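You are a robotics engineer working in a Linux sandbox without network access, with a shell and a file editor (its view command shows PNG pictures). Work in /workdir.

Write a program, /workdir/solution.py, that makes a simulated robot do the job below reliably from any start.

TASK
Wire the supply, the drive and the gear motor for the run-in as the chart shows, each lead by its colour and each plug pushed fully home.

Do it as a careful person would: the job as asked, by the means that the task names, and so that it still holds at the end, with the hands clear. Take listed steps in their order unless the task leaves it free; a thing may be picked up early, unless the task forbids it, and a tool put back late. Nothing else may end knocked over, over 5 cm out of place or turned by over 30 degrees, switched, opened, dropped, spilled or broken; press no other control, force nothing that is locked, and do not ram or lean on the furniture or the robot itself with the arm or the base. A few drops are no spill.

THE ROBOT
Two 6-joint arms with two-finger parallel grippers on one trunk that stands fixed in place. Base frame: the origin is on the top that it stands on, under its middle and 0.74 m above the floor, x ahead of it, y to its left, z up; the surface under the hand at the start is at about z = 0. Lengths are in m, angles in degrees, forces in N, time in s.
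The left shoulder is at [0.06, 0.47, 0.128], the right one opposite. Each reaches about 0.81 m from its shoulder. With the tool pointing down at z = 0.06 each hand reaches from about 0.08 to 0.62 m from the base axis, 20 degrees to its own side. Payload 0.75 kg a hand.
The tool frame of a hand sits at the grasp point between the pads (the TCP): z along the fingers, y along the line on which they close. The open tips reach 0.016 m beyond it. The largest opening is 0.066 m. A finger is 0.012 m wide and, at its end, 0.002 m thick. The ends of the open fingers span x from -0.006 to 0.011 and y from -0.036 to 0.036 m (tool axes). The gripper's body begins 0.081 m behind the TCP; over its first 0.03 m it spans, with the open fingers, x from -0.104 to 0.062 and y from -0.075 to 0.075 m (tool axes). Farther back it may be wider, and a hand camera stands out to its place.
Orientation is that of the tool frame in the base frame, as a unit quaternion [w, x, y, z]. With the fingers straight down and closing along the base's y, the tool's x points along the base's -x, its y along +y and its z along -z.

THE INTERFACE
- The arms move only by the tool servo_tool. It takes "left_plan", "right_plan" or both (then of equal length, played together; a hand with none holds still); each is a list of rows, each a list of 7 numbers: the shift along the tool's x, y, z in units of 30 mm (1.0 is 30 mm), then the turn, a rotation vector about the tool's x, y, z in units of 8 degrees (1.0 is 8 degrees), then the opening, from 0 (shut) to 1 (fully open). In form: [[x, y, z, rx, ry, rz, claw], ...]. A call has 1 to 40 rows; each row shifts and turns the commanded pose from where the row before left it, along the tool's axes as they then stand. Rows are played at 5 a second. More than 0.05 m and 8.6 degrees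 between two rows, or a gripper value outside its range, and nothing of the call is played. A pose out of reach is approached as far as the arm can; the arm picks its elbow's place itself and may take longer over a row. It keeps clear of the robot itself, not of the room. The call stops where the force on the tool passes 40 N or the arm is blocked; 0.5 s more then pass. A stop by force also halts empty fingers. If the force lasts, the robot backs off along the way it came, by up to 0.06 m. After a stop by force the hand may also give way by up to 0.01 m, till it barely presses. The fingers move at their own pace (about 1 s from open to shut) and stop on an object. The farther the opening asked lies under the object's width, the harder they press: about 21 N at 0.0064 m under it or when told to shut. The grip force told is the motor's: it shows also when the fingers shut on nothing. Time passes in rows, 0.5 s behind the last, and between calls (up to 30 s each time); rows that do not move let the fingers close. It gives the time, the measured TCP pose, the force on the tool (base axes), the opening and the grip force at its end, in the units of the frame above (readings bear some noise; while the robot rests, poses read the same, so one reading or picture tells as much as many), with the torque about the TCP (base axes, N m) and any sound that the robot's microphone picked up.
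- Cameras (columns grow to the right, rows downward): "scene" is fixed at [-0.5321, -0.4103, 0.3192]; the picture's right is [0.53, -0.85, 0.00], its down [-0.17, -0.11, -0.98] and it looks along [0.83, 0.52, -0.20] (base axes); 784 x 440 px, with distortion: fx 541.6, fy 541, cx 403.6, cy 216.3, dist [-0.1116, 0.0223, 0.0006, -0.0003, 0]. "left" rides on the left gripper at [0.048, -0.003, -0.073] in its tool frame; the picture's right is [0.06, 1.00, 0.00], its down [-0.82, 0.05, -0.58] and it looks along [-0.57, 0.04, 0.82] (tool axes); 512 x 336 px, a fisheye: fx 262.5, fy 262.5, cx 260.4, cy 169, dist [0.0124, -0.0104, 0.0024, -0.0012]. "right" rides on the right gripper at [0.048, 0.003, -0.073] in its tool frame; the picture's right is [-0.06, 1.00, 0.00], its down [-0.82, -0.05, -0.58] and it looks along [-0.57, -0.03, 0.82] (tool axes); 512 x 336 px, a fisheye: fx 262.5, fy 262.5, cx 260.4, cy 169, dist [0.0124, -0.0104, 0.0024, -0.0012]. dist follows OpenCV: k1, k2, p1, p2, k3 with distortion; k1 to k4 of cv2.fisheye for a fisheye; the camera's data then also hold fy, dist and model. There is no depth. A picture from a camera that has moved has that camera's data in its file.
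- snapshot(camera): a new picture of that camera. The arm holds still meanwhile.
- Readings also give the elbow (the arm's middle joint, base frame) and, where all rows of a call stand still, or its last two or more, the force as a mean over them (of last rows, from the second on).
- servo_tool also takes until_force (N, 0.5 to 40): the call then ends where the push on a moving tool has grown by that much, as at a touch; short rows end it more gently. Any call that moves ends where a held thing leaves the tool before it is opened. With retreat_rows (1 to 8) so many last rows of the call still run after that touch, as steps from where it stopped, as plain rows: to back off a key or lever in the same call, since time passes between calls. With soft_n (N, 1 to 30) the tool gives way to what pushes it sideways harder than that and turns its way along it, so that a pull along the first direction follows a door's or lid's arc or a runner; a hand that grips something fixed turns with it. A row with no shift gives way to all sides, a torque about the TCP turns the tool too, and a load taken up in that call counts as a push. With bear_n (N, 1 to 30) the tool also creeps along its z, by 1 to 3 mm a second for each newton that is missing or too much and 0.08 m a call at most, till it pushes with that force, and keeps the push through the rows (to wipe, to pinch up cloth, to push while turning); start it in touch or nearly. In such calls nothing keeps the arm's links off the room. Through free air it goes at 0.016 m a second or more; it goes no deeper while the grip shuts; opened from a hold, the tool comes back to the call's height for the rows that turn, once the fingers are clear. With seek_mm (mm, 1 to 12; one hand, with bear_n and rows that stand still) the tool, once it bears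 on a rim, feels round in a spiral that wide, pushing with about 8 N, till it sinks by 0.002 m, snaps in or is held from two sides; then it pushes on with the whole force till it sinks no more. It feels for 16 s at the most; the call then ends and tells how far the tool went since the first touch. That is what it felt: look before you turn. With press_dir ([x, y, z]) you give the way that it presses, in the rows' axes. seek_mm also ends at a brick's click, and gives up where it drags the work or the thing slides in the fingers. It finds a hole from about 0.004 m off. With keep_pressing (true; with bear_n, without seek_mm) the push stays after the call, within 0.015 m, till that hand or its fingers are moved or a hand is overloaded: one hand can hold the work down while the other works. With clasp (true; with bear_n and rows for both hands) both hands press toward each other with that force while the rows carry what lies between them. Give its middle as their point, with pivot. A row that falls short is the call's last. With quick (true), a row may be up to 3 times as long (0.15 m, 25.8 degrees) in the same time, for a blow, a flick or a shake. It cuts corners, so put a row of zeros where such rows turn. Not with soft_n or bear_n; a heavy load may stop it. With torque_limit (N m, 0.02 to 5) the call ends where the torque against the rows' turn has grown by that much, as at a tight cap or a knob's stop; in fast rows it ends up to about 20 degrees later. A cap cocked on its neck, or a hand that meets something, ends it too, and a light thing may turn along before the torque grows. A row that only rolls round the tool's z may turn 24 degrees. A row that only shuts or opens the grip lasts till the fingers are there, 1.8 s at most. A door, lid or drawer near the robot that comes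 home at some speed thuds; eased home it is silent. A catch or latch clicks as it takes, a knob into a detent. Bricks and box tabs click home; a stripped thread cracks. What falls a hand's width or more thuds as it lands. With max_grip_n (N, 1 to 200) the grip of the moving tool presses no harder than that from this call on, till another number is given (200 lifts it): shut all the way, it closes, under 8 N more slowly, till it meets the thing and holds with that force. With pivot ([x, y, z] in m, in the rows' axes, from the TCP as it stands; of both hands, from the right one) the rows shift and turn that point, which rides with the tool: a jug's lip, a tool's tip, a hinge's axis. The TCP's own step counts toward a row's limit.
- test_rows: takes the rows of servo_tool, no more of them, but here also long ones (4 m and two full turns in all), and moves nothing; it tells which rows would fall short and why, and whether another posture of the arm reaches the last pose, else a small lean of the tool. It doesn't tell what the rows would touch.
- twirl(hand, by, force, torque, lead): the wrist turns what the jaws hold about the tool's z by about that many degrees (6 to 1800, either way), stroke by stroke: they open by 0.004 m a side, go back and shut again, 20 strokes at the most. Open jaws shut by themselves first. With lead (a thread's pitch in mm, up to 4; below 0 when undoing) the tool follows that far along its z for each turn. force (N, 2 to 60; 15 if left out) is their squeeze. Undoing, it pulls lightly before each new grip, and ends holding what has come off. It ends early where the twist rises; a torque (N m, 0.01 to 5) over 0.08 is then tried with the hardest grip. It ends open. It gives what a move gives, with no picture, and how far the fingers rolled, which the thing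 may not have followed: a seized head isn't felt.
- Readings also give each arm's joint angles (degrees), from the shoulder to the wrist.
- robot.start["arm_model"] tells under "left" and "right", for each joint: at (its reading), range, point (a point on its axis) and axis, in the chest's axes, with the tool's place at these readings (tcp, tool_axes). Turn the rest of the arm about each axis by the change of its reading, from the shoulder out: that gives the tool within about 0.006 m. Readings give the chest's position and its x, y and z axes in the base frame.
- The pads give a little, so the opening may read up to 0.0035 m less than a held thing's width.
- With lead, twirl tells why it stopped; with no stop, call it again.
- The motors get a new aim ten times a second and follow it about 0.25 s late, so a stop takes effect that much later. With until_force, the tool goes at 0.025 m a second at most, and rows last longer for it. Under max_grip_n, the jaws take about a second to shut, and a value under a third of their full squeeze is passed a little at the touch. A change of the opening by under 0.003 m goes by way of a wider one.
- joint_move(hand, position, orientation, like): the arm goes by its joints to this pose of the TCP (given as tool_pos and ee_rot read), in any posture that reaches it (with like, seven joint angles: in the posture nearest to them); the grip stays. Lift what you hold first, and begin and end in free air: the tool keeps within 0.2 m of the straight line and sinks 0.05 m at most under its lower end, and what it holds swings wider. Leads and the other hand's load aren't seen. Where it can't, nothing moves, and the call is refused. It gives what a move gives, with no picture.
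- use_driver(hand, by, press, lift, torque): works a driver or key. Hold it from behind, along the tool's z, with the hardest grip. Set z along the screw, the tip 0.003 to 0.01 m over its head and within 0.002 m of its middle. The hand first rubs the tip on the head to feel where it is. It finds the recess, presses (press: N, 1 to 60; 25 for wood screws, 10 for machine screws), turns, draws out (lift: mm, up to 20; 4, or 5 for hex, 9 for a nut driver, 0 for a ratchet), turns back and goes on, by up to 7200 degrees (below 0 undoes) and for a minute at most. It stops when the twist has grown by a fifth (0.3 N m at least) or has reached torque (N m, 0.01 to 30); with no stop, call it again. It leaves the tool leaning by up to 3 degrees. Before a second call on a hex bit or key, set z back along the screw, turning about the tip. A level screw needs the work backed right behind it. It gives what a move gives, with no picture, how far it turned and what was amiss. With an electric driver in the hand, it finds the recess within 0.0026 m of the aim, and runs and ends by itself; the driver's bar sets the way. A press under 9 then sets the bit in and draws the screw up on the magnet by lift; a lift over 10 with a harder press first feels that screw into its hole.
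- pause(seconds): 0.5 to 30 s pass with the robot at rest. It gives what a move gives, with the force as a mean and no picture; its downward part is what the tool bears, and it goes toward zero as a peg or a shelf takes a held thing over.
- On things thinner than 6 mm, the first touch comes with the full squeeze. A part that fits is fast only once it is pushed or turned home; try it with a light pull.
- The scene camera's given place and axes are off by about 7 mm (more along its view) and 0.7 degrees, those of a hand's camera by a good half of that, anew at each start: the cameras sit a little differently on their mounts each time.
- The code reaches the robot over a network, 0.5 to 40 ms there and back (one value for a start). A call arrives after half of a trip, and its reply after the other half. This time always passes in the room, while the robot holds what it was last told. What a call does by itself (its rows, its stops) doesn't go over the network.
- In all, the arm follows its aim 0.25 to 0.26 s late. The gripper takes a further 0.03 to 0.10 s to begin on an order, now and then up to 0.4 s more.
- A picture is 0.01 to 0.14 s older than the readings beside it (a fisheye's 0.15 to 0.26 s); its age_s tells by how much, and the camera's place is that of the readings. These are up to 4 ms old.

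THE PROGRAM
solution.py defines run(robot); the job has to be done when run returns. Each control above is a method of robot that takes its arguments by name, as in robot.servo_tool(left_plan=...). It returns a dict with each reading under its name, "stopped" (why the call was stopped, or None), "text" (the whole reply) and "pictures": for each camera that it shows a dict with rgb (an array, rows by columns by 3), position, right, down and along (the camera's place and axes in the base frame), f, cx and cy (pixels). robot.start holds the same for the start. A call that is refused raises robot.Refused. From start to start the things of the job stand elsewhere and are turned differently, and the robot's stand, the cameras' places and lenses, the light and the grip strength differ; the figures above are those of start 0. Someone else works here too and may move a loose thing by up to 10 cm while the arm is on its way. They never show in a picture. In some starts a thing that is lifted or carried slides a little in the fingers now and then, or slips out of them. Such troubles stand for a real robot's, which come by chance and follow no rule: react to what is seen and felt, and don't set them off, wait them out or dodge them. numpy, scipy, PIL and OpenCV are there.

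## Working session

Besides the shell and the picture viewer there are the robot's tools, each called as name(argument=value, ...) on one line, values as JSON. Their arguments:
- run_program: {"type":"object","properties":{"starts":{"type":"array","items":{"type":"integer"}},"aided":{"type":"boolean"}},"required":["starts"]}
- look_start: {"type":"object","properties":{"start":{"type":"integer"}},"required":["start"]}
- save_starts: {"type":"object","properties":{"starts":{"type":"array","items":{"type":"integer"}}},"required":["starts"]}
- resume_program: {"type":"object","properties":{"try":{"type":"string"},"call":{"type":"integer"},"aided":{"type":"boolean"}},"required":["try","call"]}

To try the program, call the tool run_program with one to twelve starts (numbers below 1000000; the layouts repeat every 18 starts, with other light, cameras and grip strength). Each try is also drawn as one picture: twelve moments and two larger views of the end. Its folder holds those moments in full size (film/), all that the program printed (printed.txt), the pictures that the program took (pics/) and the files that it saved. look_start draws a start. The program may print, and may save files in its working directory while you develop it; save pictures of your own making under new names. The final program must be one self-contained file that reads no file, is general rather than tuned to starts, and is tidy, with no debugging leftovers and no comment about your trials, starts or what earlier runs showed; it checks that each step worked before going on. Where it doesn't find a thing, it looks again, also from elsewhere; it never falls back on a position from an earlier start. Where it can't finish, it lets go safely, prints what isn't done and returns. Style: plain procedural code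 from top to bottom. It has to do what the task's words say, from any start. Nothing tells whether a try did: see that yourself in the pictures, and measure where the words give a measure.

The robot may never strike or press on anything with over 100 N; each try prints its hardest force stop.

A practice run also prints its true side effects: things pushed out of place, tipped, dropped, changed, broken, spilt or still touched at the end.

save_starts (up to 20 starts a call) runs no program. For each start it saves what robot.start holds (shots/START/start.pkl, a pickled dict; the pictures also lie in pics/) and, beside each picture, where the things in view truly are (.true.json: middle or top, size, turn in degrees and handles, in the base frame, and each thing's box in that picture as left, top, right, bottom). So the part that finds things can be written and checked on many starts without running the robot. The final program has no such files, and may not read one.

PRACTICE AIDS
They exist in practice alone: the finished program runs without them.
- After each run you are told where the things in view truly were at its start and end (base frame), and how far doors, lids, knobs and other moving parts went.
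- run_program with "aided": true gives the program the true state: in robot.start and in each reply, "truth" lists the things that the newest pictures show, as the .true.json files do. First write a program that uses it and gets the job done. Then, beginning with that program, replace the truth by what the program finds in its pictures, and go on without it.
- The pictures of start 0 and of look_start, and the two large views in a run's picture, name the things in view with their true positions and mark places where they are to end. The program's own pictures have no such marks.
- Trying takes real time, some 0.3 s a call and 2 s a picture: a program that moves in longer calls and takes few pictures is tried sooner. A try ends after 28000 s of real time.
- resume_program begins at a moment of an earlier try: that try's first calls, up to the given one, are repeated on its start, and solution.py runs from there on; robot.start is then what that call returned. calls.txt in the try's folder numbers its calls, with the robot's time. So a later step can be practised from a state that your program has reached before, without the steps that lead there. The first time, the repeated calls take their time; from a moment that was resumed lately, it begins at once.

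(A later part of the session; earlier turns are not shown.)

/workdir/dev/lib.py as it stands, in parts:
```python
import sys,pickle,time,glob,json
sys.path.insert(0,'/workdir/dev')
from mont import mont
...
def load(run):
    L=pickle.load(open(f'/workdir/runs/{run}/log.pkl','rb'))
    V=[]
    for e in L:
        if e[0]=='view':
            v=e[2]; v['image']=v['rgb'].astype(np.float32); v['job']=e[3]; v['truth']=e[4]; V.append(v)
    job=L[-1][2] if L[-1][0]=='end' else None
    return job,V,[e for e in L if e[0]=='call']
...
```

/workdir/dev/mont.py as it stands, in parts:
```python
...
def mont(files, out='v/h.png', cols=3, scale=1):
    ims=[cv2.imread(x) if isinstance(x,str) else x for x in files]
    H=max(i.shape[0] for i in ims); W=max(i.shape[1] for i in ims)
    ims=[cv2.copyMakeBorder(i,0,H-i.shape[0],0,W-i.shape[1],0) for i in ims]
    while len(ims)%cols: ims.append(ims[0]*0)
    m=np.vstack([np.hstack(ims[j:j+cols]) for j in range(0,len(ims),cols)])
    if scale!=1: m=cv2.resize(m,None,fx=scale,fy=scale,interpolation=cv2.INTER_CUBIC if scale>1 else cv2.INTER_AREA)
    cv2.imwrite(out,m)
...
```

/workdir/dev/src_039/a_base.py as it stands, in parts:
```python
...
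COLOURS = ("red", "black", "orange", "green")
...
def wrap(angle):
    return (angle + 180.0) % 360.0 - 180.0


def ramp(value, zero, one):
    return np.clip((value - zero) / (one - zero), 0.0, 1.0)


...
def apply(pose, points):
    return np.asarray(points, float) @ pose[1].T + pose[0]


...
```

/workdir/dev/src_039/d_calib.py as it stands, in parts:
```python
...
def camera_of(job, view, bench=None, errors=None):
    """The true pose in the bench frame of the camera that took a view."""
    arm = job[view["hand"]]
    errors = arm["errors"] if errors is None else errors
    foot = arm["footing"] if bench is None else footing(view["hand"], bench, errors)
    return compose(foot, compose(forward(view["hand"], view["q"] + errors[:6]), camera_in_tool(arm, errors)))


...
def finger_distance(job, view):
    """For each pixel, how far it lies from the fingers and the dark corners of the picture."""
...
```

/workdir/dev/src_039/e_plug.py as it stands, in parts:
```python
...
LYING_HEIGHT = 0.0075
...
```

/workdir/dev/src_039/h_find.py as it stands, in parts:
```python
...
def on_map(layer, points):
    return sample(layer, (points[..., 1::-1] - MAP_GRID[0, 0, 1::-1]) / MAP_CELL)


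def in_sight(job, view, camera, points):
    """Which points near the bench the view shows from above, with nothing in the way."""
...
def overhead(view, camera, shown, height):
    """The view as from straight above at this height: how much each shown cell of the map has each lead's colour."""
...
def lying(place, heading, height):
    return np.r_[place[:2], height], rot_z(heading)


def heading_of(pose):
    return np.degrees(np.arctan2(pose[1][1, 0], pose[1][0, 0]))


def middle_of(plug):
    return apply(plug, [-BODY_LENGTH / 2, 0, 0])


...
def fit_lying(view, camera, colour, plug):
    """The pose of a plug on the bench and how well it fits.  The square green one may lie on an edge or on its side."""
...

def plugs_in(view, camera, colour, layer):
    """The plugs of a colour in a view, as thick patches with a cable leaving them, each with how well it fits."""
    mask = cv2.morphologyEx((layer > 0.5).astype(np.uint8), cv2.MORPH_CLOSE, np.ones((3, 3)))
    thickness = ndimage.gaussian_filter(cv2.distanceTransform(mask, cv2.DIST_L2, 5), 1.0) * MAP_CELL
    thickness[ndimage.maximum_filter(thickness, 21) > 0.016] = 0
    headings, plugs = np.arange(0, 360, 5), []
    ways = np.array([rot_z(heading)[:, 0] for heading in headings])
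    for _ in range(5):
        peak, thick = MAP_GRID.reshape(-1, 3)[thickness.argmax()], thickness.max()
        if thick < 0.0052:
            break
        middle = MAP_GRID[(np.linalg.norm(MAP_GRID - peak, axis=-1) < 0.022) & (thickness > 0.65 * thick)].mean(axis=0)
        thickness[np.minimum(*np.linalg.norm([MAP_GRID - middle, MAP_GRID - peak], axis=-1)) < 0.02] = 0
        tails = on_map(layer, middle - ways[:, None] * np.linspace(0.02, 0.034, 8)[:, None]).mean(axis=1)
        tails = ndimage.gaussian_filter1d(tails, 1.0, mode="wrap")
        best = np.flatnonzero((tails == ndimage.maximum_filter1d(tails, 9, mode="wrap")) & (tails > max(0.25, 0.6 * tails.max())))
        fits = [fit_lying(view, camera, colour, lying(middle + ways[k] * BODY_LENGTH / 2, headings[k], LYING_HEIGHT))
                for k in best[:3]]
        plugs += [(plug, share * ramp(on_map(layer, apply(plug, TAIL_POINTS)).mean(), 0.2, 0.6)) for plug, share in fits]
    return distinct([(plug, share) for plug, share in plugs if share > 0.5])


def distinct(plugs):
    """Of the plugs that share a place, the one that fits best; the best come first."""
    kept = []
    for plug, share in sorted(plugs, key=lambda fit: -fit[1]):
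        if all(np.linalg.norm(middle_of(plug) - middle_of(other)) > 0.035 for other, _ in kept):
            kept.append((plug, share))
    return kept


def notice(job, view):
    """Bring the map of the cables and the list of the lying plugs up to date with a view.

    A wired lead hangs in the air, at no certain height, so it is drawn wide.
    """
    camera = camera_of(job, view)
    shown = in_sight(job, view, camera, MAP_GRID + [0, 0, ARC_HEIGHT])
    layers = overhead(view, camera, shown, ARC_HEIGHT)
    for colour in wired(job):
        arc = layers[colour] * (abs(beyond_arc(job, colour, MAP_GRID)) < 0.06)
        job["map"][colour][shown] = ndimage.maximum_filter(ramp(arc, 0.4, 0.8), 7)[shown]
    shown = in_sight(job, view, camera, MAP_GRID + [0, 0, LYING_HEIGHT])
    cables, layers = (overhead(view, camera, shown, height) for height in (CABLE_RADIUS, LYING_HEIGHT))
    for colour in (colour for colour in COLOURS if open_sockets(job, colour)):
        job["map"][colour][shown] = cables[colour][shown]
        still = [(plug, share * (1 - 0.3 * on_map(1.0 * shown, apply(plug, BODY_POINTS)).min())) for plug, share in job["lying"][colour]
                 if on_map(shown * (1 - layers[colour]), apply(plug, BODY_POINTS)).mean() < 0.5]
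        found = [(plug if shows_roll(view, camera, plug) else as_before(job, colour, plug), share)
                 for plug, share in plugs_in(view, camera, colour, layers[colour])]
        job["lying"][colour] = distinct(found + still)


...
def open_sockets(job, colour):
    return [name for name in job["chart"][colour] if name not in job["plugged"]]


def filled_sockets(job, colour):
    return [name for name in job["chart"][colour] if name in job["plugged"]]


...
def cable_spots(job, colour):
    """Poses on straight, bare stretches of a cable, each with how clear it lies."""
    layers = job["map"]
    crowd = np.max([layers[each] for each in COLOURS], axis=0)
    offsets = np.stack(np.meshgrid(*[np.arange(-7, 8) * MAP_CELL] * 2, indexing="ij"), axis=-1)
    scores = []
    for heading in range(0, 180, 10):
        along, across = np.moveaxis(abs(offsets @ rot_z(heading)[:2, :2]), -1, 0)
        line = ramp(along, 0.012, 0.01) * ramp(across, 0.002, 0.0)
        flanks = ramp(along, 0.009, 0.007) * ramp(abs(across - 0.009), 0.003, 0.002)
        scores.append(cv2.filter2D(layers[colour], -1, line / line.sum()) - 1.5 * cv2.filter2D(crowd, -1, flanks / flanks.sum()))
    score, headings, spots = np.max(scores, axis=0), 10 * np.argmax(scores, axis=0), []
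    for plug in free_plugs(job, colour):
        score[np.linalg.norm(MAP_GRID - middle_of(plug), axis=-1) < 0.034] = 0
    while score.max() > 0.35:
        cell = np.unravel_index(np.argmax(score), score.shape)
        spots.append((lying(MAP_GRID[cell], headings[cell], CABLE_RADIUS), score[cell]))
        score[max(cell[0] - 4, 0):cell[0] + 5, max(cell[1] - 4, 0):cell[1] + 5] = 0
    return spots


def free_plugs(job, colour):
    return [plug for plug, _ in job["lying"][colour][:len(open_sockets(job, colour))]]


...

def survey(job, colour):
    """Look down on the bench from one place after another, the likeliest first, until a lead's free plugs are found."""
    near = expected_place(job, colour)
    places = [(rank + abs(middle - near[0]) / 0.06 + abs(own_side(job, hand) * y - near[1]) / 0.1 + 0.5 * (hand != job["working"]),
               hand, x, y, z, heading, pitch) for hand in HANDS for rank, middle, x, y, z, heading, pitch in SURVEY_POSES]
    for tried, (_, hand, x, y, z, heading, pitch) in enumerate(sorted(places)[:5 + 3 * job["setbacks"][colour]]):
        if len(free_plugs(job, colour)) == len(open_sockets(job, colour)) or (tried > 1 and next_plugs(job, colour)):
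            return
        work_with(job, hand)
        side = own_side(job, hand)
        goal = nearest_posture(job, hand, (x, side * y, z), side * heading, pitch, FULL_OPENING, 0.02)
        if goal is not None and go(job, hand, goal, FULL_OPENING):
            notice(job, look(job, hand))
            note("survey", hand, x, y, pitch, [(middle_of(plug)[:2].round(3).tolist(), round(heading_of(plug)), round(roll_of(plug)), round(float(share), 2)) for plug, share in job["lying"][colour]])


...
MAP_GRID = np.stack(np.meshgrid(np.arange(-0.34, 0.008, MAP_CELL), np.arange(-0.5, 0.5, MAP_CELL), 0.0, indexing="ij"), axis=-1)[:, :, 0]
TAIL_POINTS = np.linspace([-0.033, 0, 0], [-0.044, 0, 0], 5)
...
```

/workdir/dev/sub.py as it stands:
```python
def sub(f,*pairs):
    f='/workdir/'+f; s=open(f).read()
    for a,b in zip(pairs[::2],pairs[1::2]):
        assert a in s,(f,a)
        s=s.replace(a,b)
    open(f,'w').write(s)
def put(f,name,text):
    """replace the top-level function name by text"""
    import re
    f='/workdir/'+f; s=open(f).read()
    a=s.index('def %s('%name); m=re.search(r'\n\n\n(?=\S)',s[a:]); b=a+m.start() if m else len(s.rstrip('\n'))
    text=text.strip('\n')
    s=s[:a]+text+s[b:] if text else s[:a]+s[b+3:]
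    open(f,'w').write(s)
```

View /workdir/v/h.png

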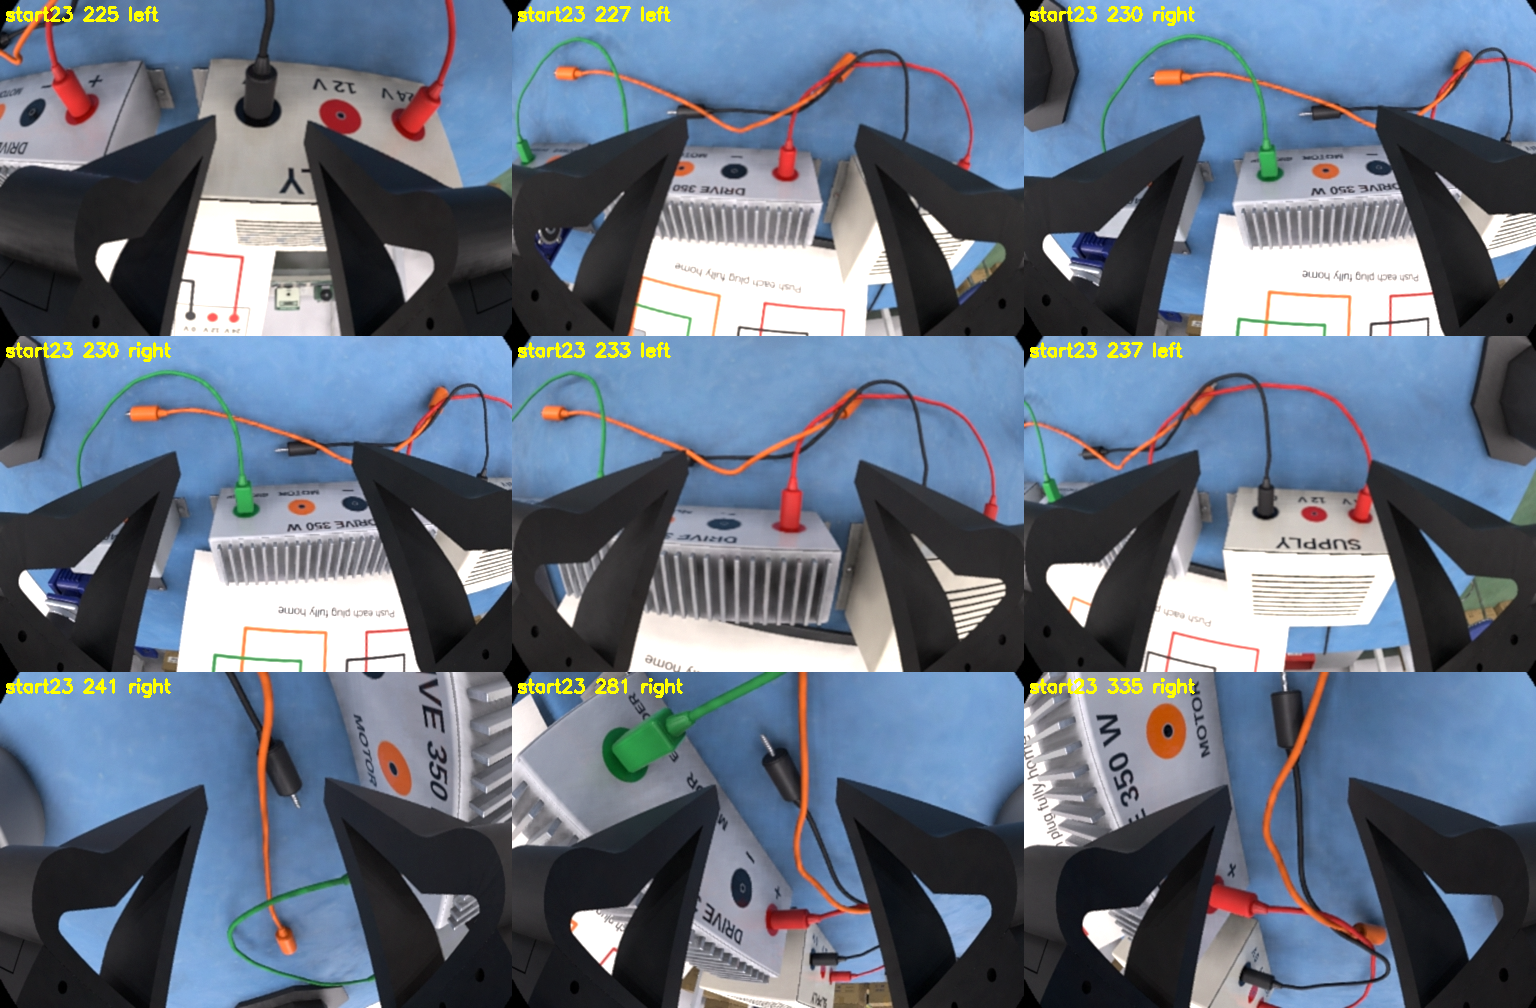

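```bash
cd /workdir; export OMP_NUM_THREADS=1; timeout 100 python3 /tmp/c.py 042_start23 334 341 | cut -c1-200; cat > /tmp/ed.py <<'E'
import sys; sys.path.insert(0,'/workdir/dev')
from sub import *
sub('src/h_find.py','''def plugs_in(view, camera, colour, layer):
    """The plugs of a colour in a view, as thick patches with a cable leaving them, each with how well it fits."""
    mask = cv2.morphologyEx((layer > 0.5)''','''def plugs_in(view, camera, colour, layers):
    """The plugs of a colour in a view, as thick patches with a cable leaving them, each with how well it fits.

    That cable may be hidden under another lead.
    """
    cover = ndimage.maximum_filter(np.max([layers[other] for other in COLOURS if other != colour], axis=0), 4)
    layer = np.maximum(layers[colour], 0.48 * ramp(cover, 0.1, 0.5))
    mask = cv2.morphologyEx((layers[colour] > 0.5)''','plugs_in(view, camera, colour, layers[colour])','plugs_in(view, camera, colour, layers)',
'''    for plug in free_plugs(job, colour):
        score[np.linalg.norm(MAP_GRID - middle_of(plug), axis=-1) < 0.034] = 0''','''    score[MAP_GRID[..., 0] < -0.32] = 0
    for plug in free_plugs(job, colour):
        score[np.linalg.norm(MAP_GRID - middle_of(plug), axis=-1) < 0.034] = 0''')
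sub('src/k_run.py','''            survey(job, colour)
        if "pop"''','''            if not filled_sockets(job, colour):
                survey(job, colour)
        if "pop"''')
E
cp src/h_find.py /tmp/h_old.py; python3 /tmp/ed.py; cat > /tmp/p1.py <<'E'
import sys; sys.path.insert(0,'/workdir/dev')
from lib import *
import lib,re
old=open('/tmp/h_old.py').read(); a=old.index('def plugs_in'); exec(old[a:old.index('def distinct')].replace('plugs_in','plugs_old'),lib.__dict__)
show=lambda P:[(middle_of(p)[:2].round(3).tolist(),round(heading_of(p)),round(float(s),2)) for p,s in P]
for run in sys.argv[2:]:
  job,V,C=load(run)
  for v in V:
    if v['n']<46 or v['n']>int(sys.argv[1]): continue
    j=v['job']; v['open']=finger_distance(j,v); cam=camera_of(j,v)
    shown = in_sight(j, v, cam, MAP_GRID + [0, 0, LYING_HEIGHT]); layers=overhead(v,cam,shown,LYING_HEIGHT)
    if v['opening']<0.04: continue
    for c in COLOURS:
        if not open_sockets(j,c): continue
        A=show(lib.plugs_old(v,cam,c,layers[c])); B=show(plugs_in(v,cam,c,layers))
        if len(A)!=len(B) or any(min(abs(wrap(a[1]-b[1])) for a in A)>20 for b in B): print(run,v['n'],c,A,'->',B)
E
timeout 500 python3 /tmp/p1.py 300 042_start23 042_start30 042_start34 042_start28 042_start32
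```

```text
334 servo_tool right 21 [-0.068  0.001  0.073] [ 90.   0. -20.] q [ 86.  18.  99. -26.  64.   7.] open 0.0439 [-0.56 -6.91  0.51]  
336 servo_tool right 7 [-0.05  -0.006  0.039] [ 90.   0. -20.] q [ 83.  21. 102. -27.  57.   7.] open 0.017 [-0.3  1.1  2.9]  
337 servo_tool right 5 [-0.048 -0.002  0.034] [ 91.   2. -20.] q [ 83.  21. 103. -29.  54.   8.] open 0.0127 [-0.8  0.2  4.7] stopped in row 5 (right hand): the force on the tool passed its limit at 4
338 servo_tool right 3 [-0.047 -0.002  0.036] [ 91.   2. -21.] q [ 83.  21. 103. -29.  55.   8.] open 0.0131 [ 0.1  0.6 -3. ]  
339 servo_tool right 4 [-0.047 -0.002  0.036] [ 90.   2. -21.] q [ 83.  21. 103. -29.  55.   8.] open 0.0131 [-0.06  0.96 -3.71]  
340 servo_tool right 9 [-0.064 -0.002  0.094] [ 90.   3. -21.] q [ 86.  15. 100. -28.  63.   7.] open 0.0131 [-0.1  0.6 -4.6]  
341 servo_tool right 17 [-0.11  -0.061  0.196] [-0.  0.  1.] q [81.  0. 97. -4. 83. 82.] open 0.0659 [1.42 7.67 2.04]  
042_start23 230 orange [([-0.1, -0.182], -98, 1.0)] -> [([-0.1, -0.182], -98, 1.0), ([-0.105, 0.136], 166, 0.52)]
042_start23 243 orange [([-0.1, -0.181], -98, 1.0)] -> [([-0.1, -0.181], -98, 1.0), ([-0.105, 0.134], 155, 0.62)]
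042_start23 251 black [] -> [([-0.046, -0.022], -88, 0.64)]
042_start23 253 black [] -> [([-0.046, -0.022], -96, 0.6)]
042_start23 265 orange [([-0.1, -0.182], -98, 1.0)] -> [([-0.1, -0.182], -98, 1.0), ([-0.105, 0.134], 152, 0.54)]
042_start23 275 black [] -> [([-0.047, -0.019], -97, 0.54)]
042_start23 277 black [] -> [([-0.046, -0.022], -88, 0.66)]
042_start23 279 black [] -> [([-0.046, -0.022], -96, 0.55)]
042_start23 283 orange [([-0.1, -0.181], -98, 1.0)] -> [([-0.1, -0.181], -98, 1.0), ([-0.106, 0.135], 153, 0.53)]
042_start23 289 black [] -> [([-0.047, -0.019], -99, 0.53)]
042_start23 291 black [] -> [([-0.046, -0.022], -88, 0.66)]
042_start23 293 black [] -> [([-0.046, -0.022], -98, 0.58)]
042_start30 70 red [] -> [([-0.137, -0.032], -103, 0.62)]
042_start30 209 black [] -> [([-0.081, -0.077], -65, 0.83)]
042_start30 212 black [] -> [([-0.084, -0.073], -65, 0.59)]
042_start30 217 black [] -> [([-0.08, -0.078], -64, 0.86)]
042_start30 219 black [] -> [([-0.081, -0.077], -67, 0.87)]
042_start30 221 black [] -> [([-0.081, -0.078], -65, 0.81)]
042_start34 72 green [] -> [([-0.029, 0.049], -100, 0.5)]
042_start32 72 red [([-0.072, 0.01], -84, 1.0)] -> [([-0.072, 0.01], -84, 1.0), ([-0.105, 0.366], 95, 0.71)]
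042_start32 95 red [([-0.072, 0.012], -84, 1.0)] -> []
042_start32 286 orange [([-0.099, -0.17], -93, 1.0)] -> [([-0.099, -0.17], -93, 1.0), ([-0.104, 0.179], 87, 0.7)]
```

```bash
cd /workdir; export OMP_NUM_THREADS=1; python3 - <<'E'
import sys; sys.path.insert(0,'/workdir/dev')
from sub import *
sub('src/h_find.py','for k in best[:3]]','for k in best[np.argsort(-tails[best])][:3]]')
E
cat > /tmp/p2.py <<'E'
import sys; sys.path.insert(0,'/workdir/dev')
from lib import *
job,V,C=load('042_start23'); ims=[]
for v in V:
    if v['n'] not in (230,241,281,335): continue
    j=v['job']; v['open']=finger_distance(j,v); cam=camera_of(j,v); colour='black'
    shown = in_sight(j, v, cam, MAP_GRID + [0, 0, LYING_HEIGHT]); layers=overhead(v,cam,shown,LYING_HEIGHT)
    cover = ndimage.maximum_filter(np.max([layers[other] for other in COLOURS if other != colour], axis=0), 4)
    layer = np.maximum(layers[colour], 0.48 * ramp(cover, 0.1, 0.5))
    im=np.dstack([layers['black'],layer,0.3*shown+0.7*layers['orange']])[115:174,205:275]
    ims.append(cv2.resize((im*255).astype(np.uint8),None,fx=5,fy=5,interpolation=cv2.INTER_NEAREST))
    p,s=fit_lying(v,cam,'black',lying(np.array([-0.046,-0.037]),-92,LYING_HEIGHT))
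    print(v['n'],middle_of(p),heading_of(p),s,on_map(layer,apply(p,TAIL_POINTS)),[(middle_of(p),heading_of(p),s) for p,s in plugs_in(v,cam,'black',layers)])
mont(ims,cols=4)
E
timeout 100 python3 /tmp/p2.py
```

```text
230 [-0.046 -0.022  0.007] -100.81852655555309 0.8205128205128205 [0.48 0.48 0.48 0.48 0.48] []
241 [-0.046 -0.022  0.007] -87.05140539962952 0.7654320987654321 [0.48  0.48  0.48  0.48  0.451] []
281 [-0.046 -0.022  0.007] -88.47751462277415 0.7571428571428571 [0.48 0.48 0.48 0.48 0.48] []
335 [-0.046 -0.022  0.007] -88.92851756409362 0.7439024390243902 [0.48 0.48 0.48 0.48 0.48] []
```

View /workdir/v/h.png

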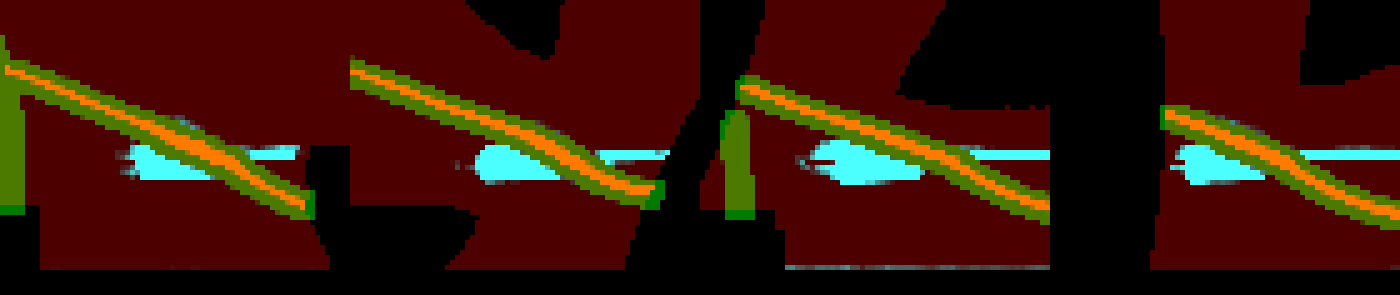

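```bash
cd /workdir; ls; ls dev dev/src* src 2>/dev/null | head -80; wc -l src/*.py; cat dev/build.sh; cat dev/hook.py
```

```text
dev
keep
pics
runs
shots
solution.py
src
start0
v
dev:
an6.py
an7.py
ba0.py
ba1.py
ba2.py
ba3.py
base.py
build.sh
cam.py
discs0.py
e1.py
e2.py
e3.py
e4.py
e5.py
e6.py
edge.py
fake.py
hook.py
joint.py
joint2.py
kin.py
layouts.pkl
layouts.py
leash.py
lib.py
lin.pkl
mont.py
plan_test.py
recal_all.py
selfcol.py
src_021
src_022
src_024
src_025
src_029
src_031
src_035
src_036
src_038
src_039
steps.py
sub.py
t_bench.py
t_cal.py
t_plug.py
t_shape.py
t_shape2.py
t_z.py
wire.py
x1.py
x2.py
x3.py
x4.py
x5.py
x6.py
x7.py
x8.py
xlib.py

dev/src_021:
a_base.py
b_bench.py
c_move.py
d_calib.py
e_plug.py
f_route.py
g_start.py
h_find.py
i_pick.py
j_insert.py
k_run.py

dev/src_022:
a_base.py
b_bench.py
c_move.py
d_calib.py
e_plug.py
   219 src/a_base.py
    88 src/b_bench.py
   126 src/c_move.py
   175 src/d_calib.py
   102 src/e_plug.py
   191 src/f_route.py
    93 src/g_start.py
   306 src/h_find.py
   438 src/i_pick.py
   240 src/j_insert.py
   136 src/k_run.py
  2114 total
#!/bin/bash
# usage: build.sh [experiment.py ...]   (dev build with logging hook)
cd /workdir; cat src/*.py "$@" dev/hook.py > solution.py; python3 -c "import ast;ast.parse(open('solution.py').read())" && wc -l solution.py


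# ---- dev only
import pickle, time, traceback
np.set_printoptions(precision=4, suppress=True, linewidth=200)
LOG = []
LAST = {}
CAP = 800
class Proxy:
    def __init__(s, robot):
        s.r = robot; s.start = robot.start; s.Refused = robot.Refused; s.n = 0
    def __getattr__(s, name):
        f = getattr(s.r, name)
        def call(**kw):
            s.n += 1
            if s.n > CAP: raise RuntimeError('dev cap on calls')
            r = f(**kw)
            if r.get('truth'): LAST['truth'] = r['truth']
            if 'time' in r: LAST['time'] = r['time']
            if name != 'snapshot':
                LAST['reply'] = r
                if name != 'test_rows': LAST['moved'] = s.n
                LOG.append(('call', s.n, name, kw, {k: v for k, v in r.items() if k not in ('pictures', 'truth')}))
                odd = [k for k in r if 'reach' in k or 'sound' in k or 'hear' in k or 'leant' in k]
                if r.get('stopped') or odd: say('   !! call', s.n + LAST.get('n0', 0), r.get('stopped'), [(k, r[k]) for k in odd])
            LAST['n'] = s.n
            return r
        return call
_look = look
import copy
NOTES = []
def say(*a): NOTES.append(' '.join(str(x) for x in a))
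def note(*a): say('[%s]' % (LAST.get('n', 0) + LAST.get('n0', 0)), *a)
def show_held(pose):
    pose = compose((np.zeros(3), tool_axes(0)), pose)
    return (pose[0] * 1000).round(1), Rotation.from_matrix(pose[1]).as_euler('ZYX', degrees=True).round(1)
def show_grip(g):
    return g['hand'], g['colour'], g['socket'], 'cable' if g['cable'] else 'body', g['spot'][0][:2].round(3), round(heading_of(g['spot'])), 's/p/r', g['swing'], g['pitch'], g['roll'], 'open %.3f cost %.1f' % (g['opening'], g['cost'])
def state(job, full=False):
    st = {k: copy.deepcopy(v) for k, v in job.items() if k not in ('robot', 'views', 'map', *HANDS)}
    st['views'] = []
    if full: st['map'] = {c: m.astype(np.float32) for c, m in job['map'].items()}
    for h in HANDS: st[h] = {k: (bool(v) if k == 'fingers' else copy.deepcopy(v)) for k, v in job[h].items()}
    return st
def look(job, hand):
    LAST['truth'] = None
    v = _look(job, hand)
    v['n'] = LAST['n']
    LOG.append(('view', LAST['n'], v, state(job), LAST['truth']))
    LAST['job'] = job
    return v
def checkpoint(job, **extra):
    st = state(job, True); st.update(extra)
    n = LAST.get('moved', 0) + LAST.get('n0', 0)
    pickle.dump(st, open('check%d.pkl' % n, 'wb')); say('checkpoint', n)
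def restore(robot, run, n):
    job = pickle.load(open('/workdir/runs/%s/check%d.pkl' % (run, n), 'rb')); job['robot'] = robot; job.setdefault('last roll', 0); LAST['n0'] = n
    take_reading(job, robot.start)
    return job
def dump():
    open('notes.txt', 'w').write('\n'.join(NOTES) + '\n')
    out = [(e[0], e[1], {k: x for k, x in e[2].items() if k not in ('image', 'open')}, *e[3:]) if e[0] == 'view' else e for e in LOG]
    if 'job' in LAST: out.append(('end', LAST['n'], state(LAST['job'])))
    pickle.dump(out, open('log.pkl', 'wb'))
_run = run
def run(robot):
    t = time.process_time()
    try:
        _run(Proxy(robot))
    except Exception:
        print(traceback.format_exc()[-1500:])
    finally:
        dump(); print('cpu %.0f s, robot time %s, calls %s' % (time.process_time() - t, LAST.get('time'), LAST.get('n')))
```

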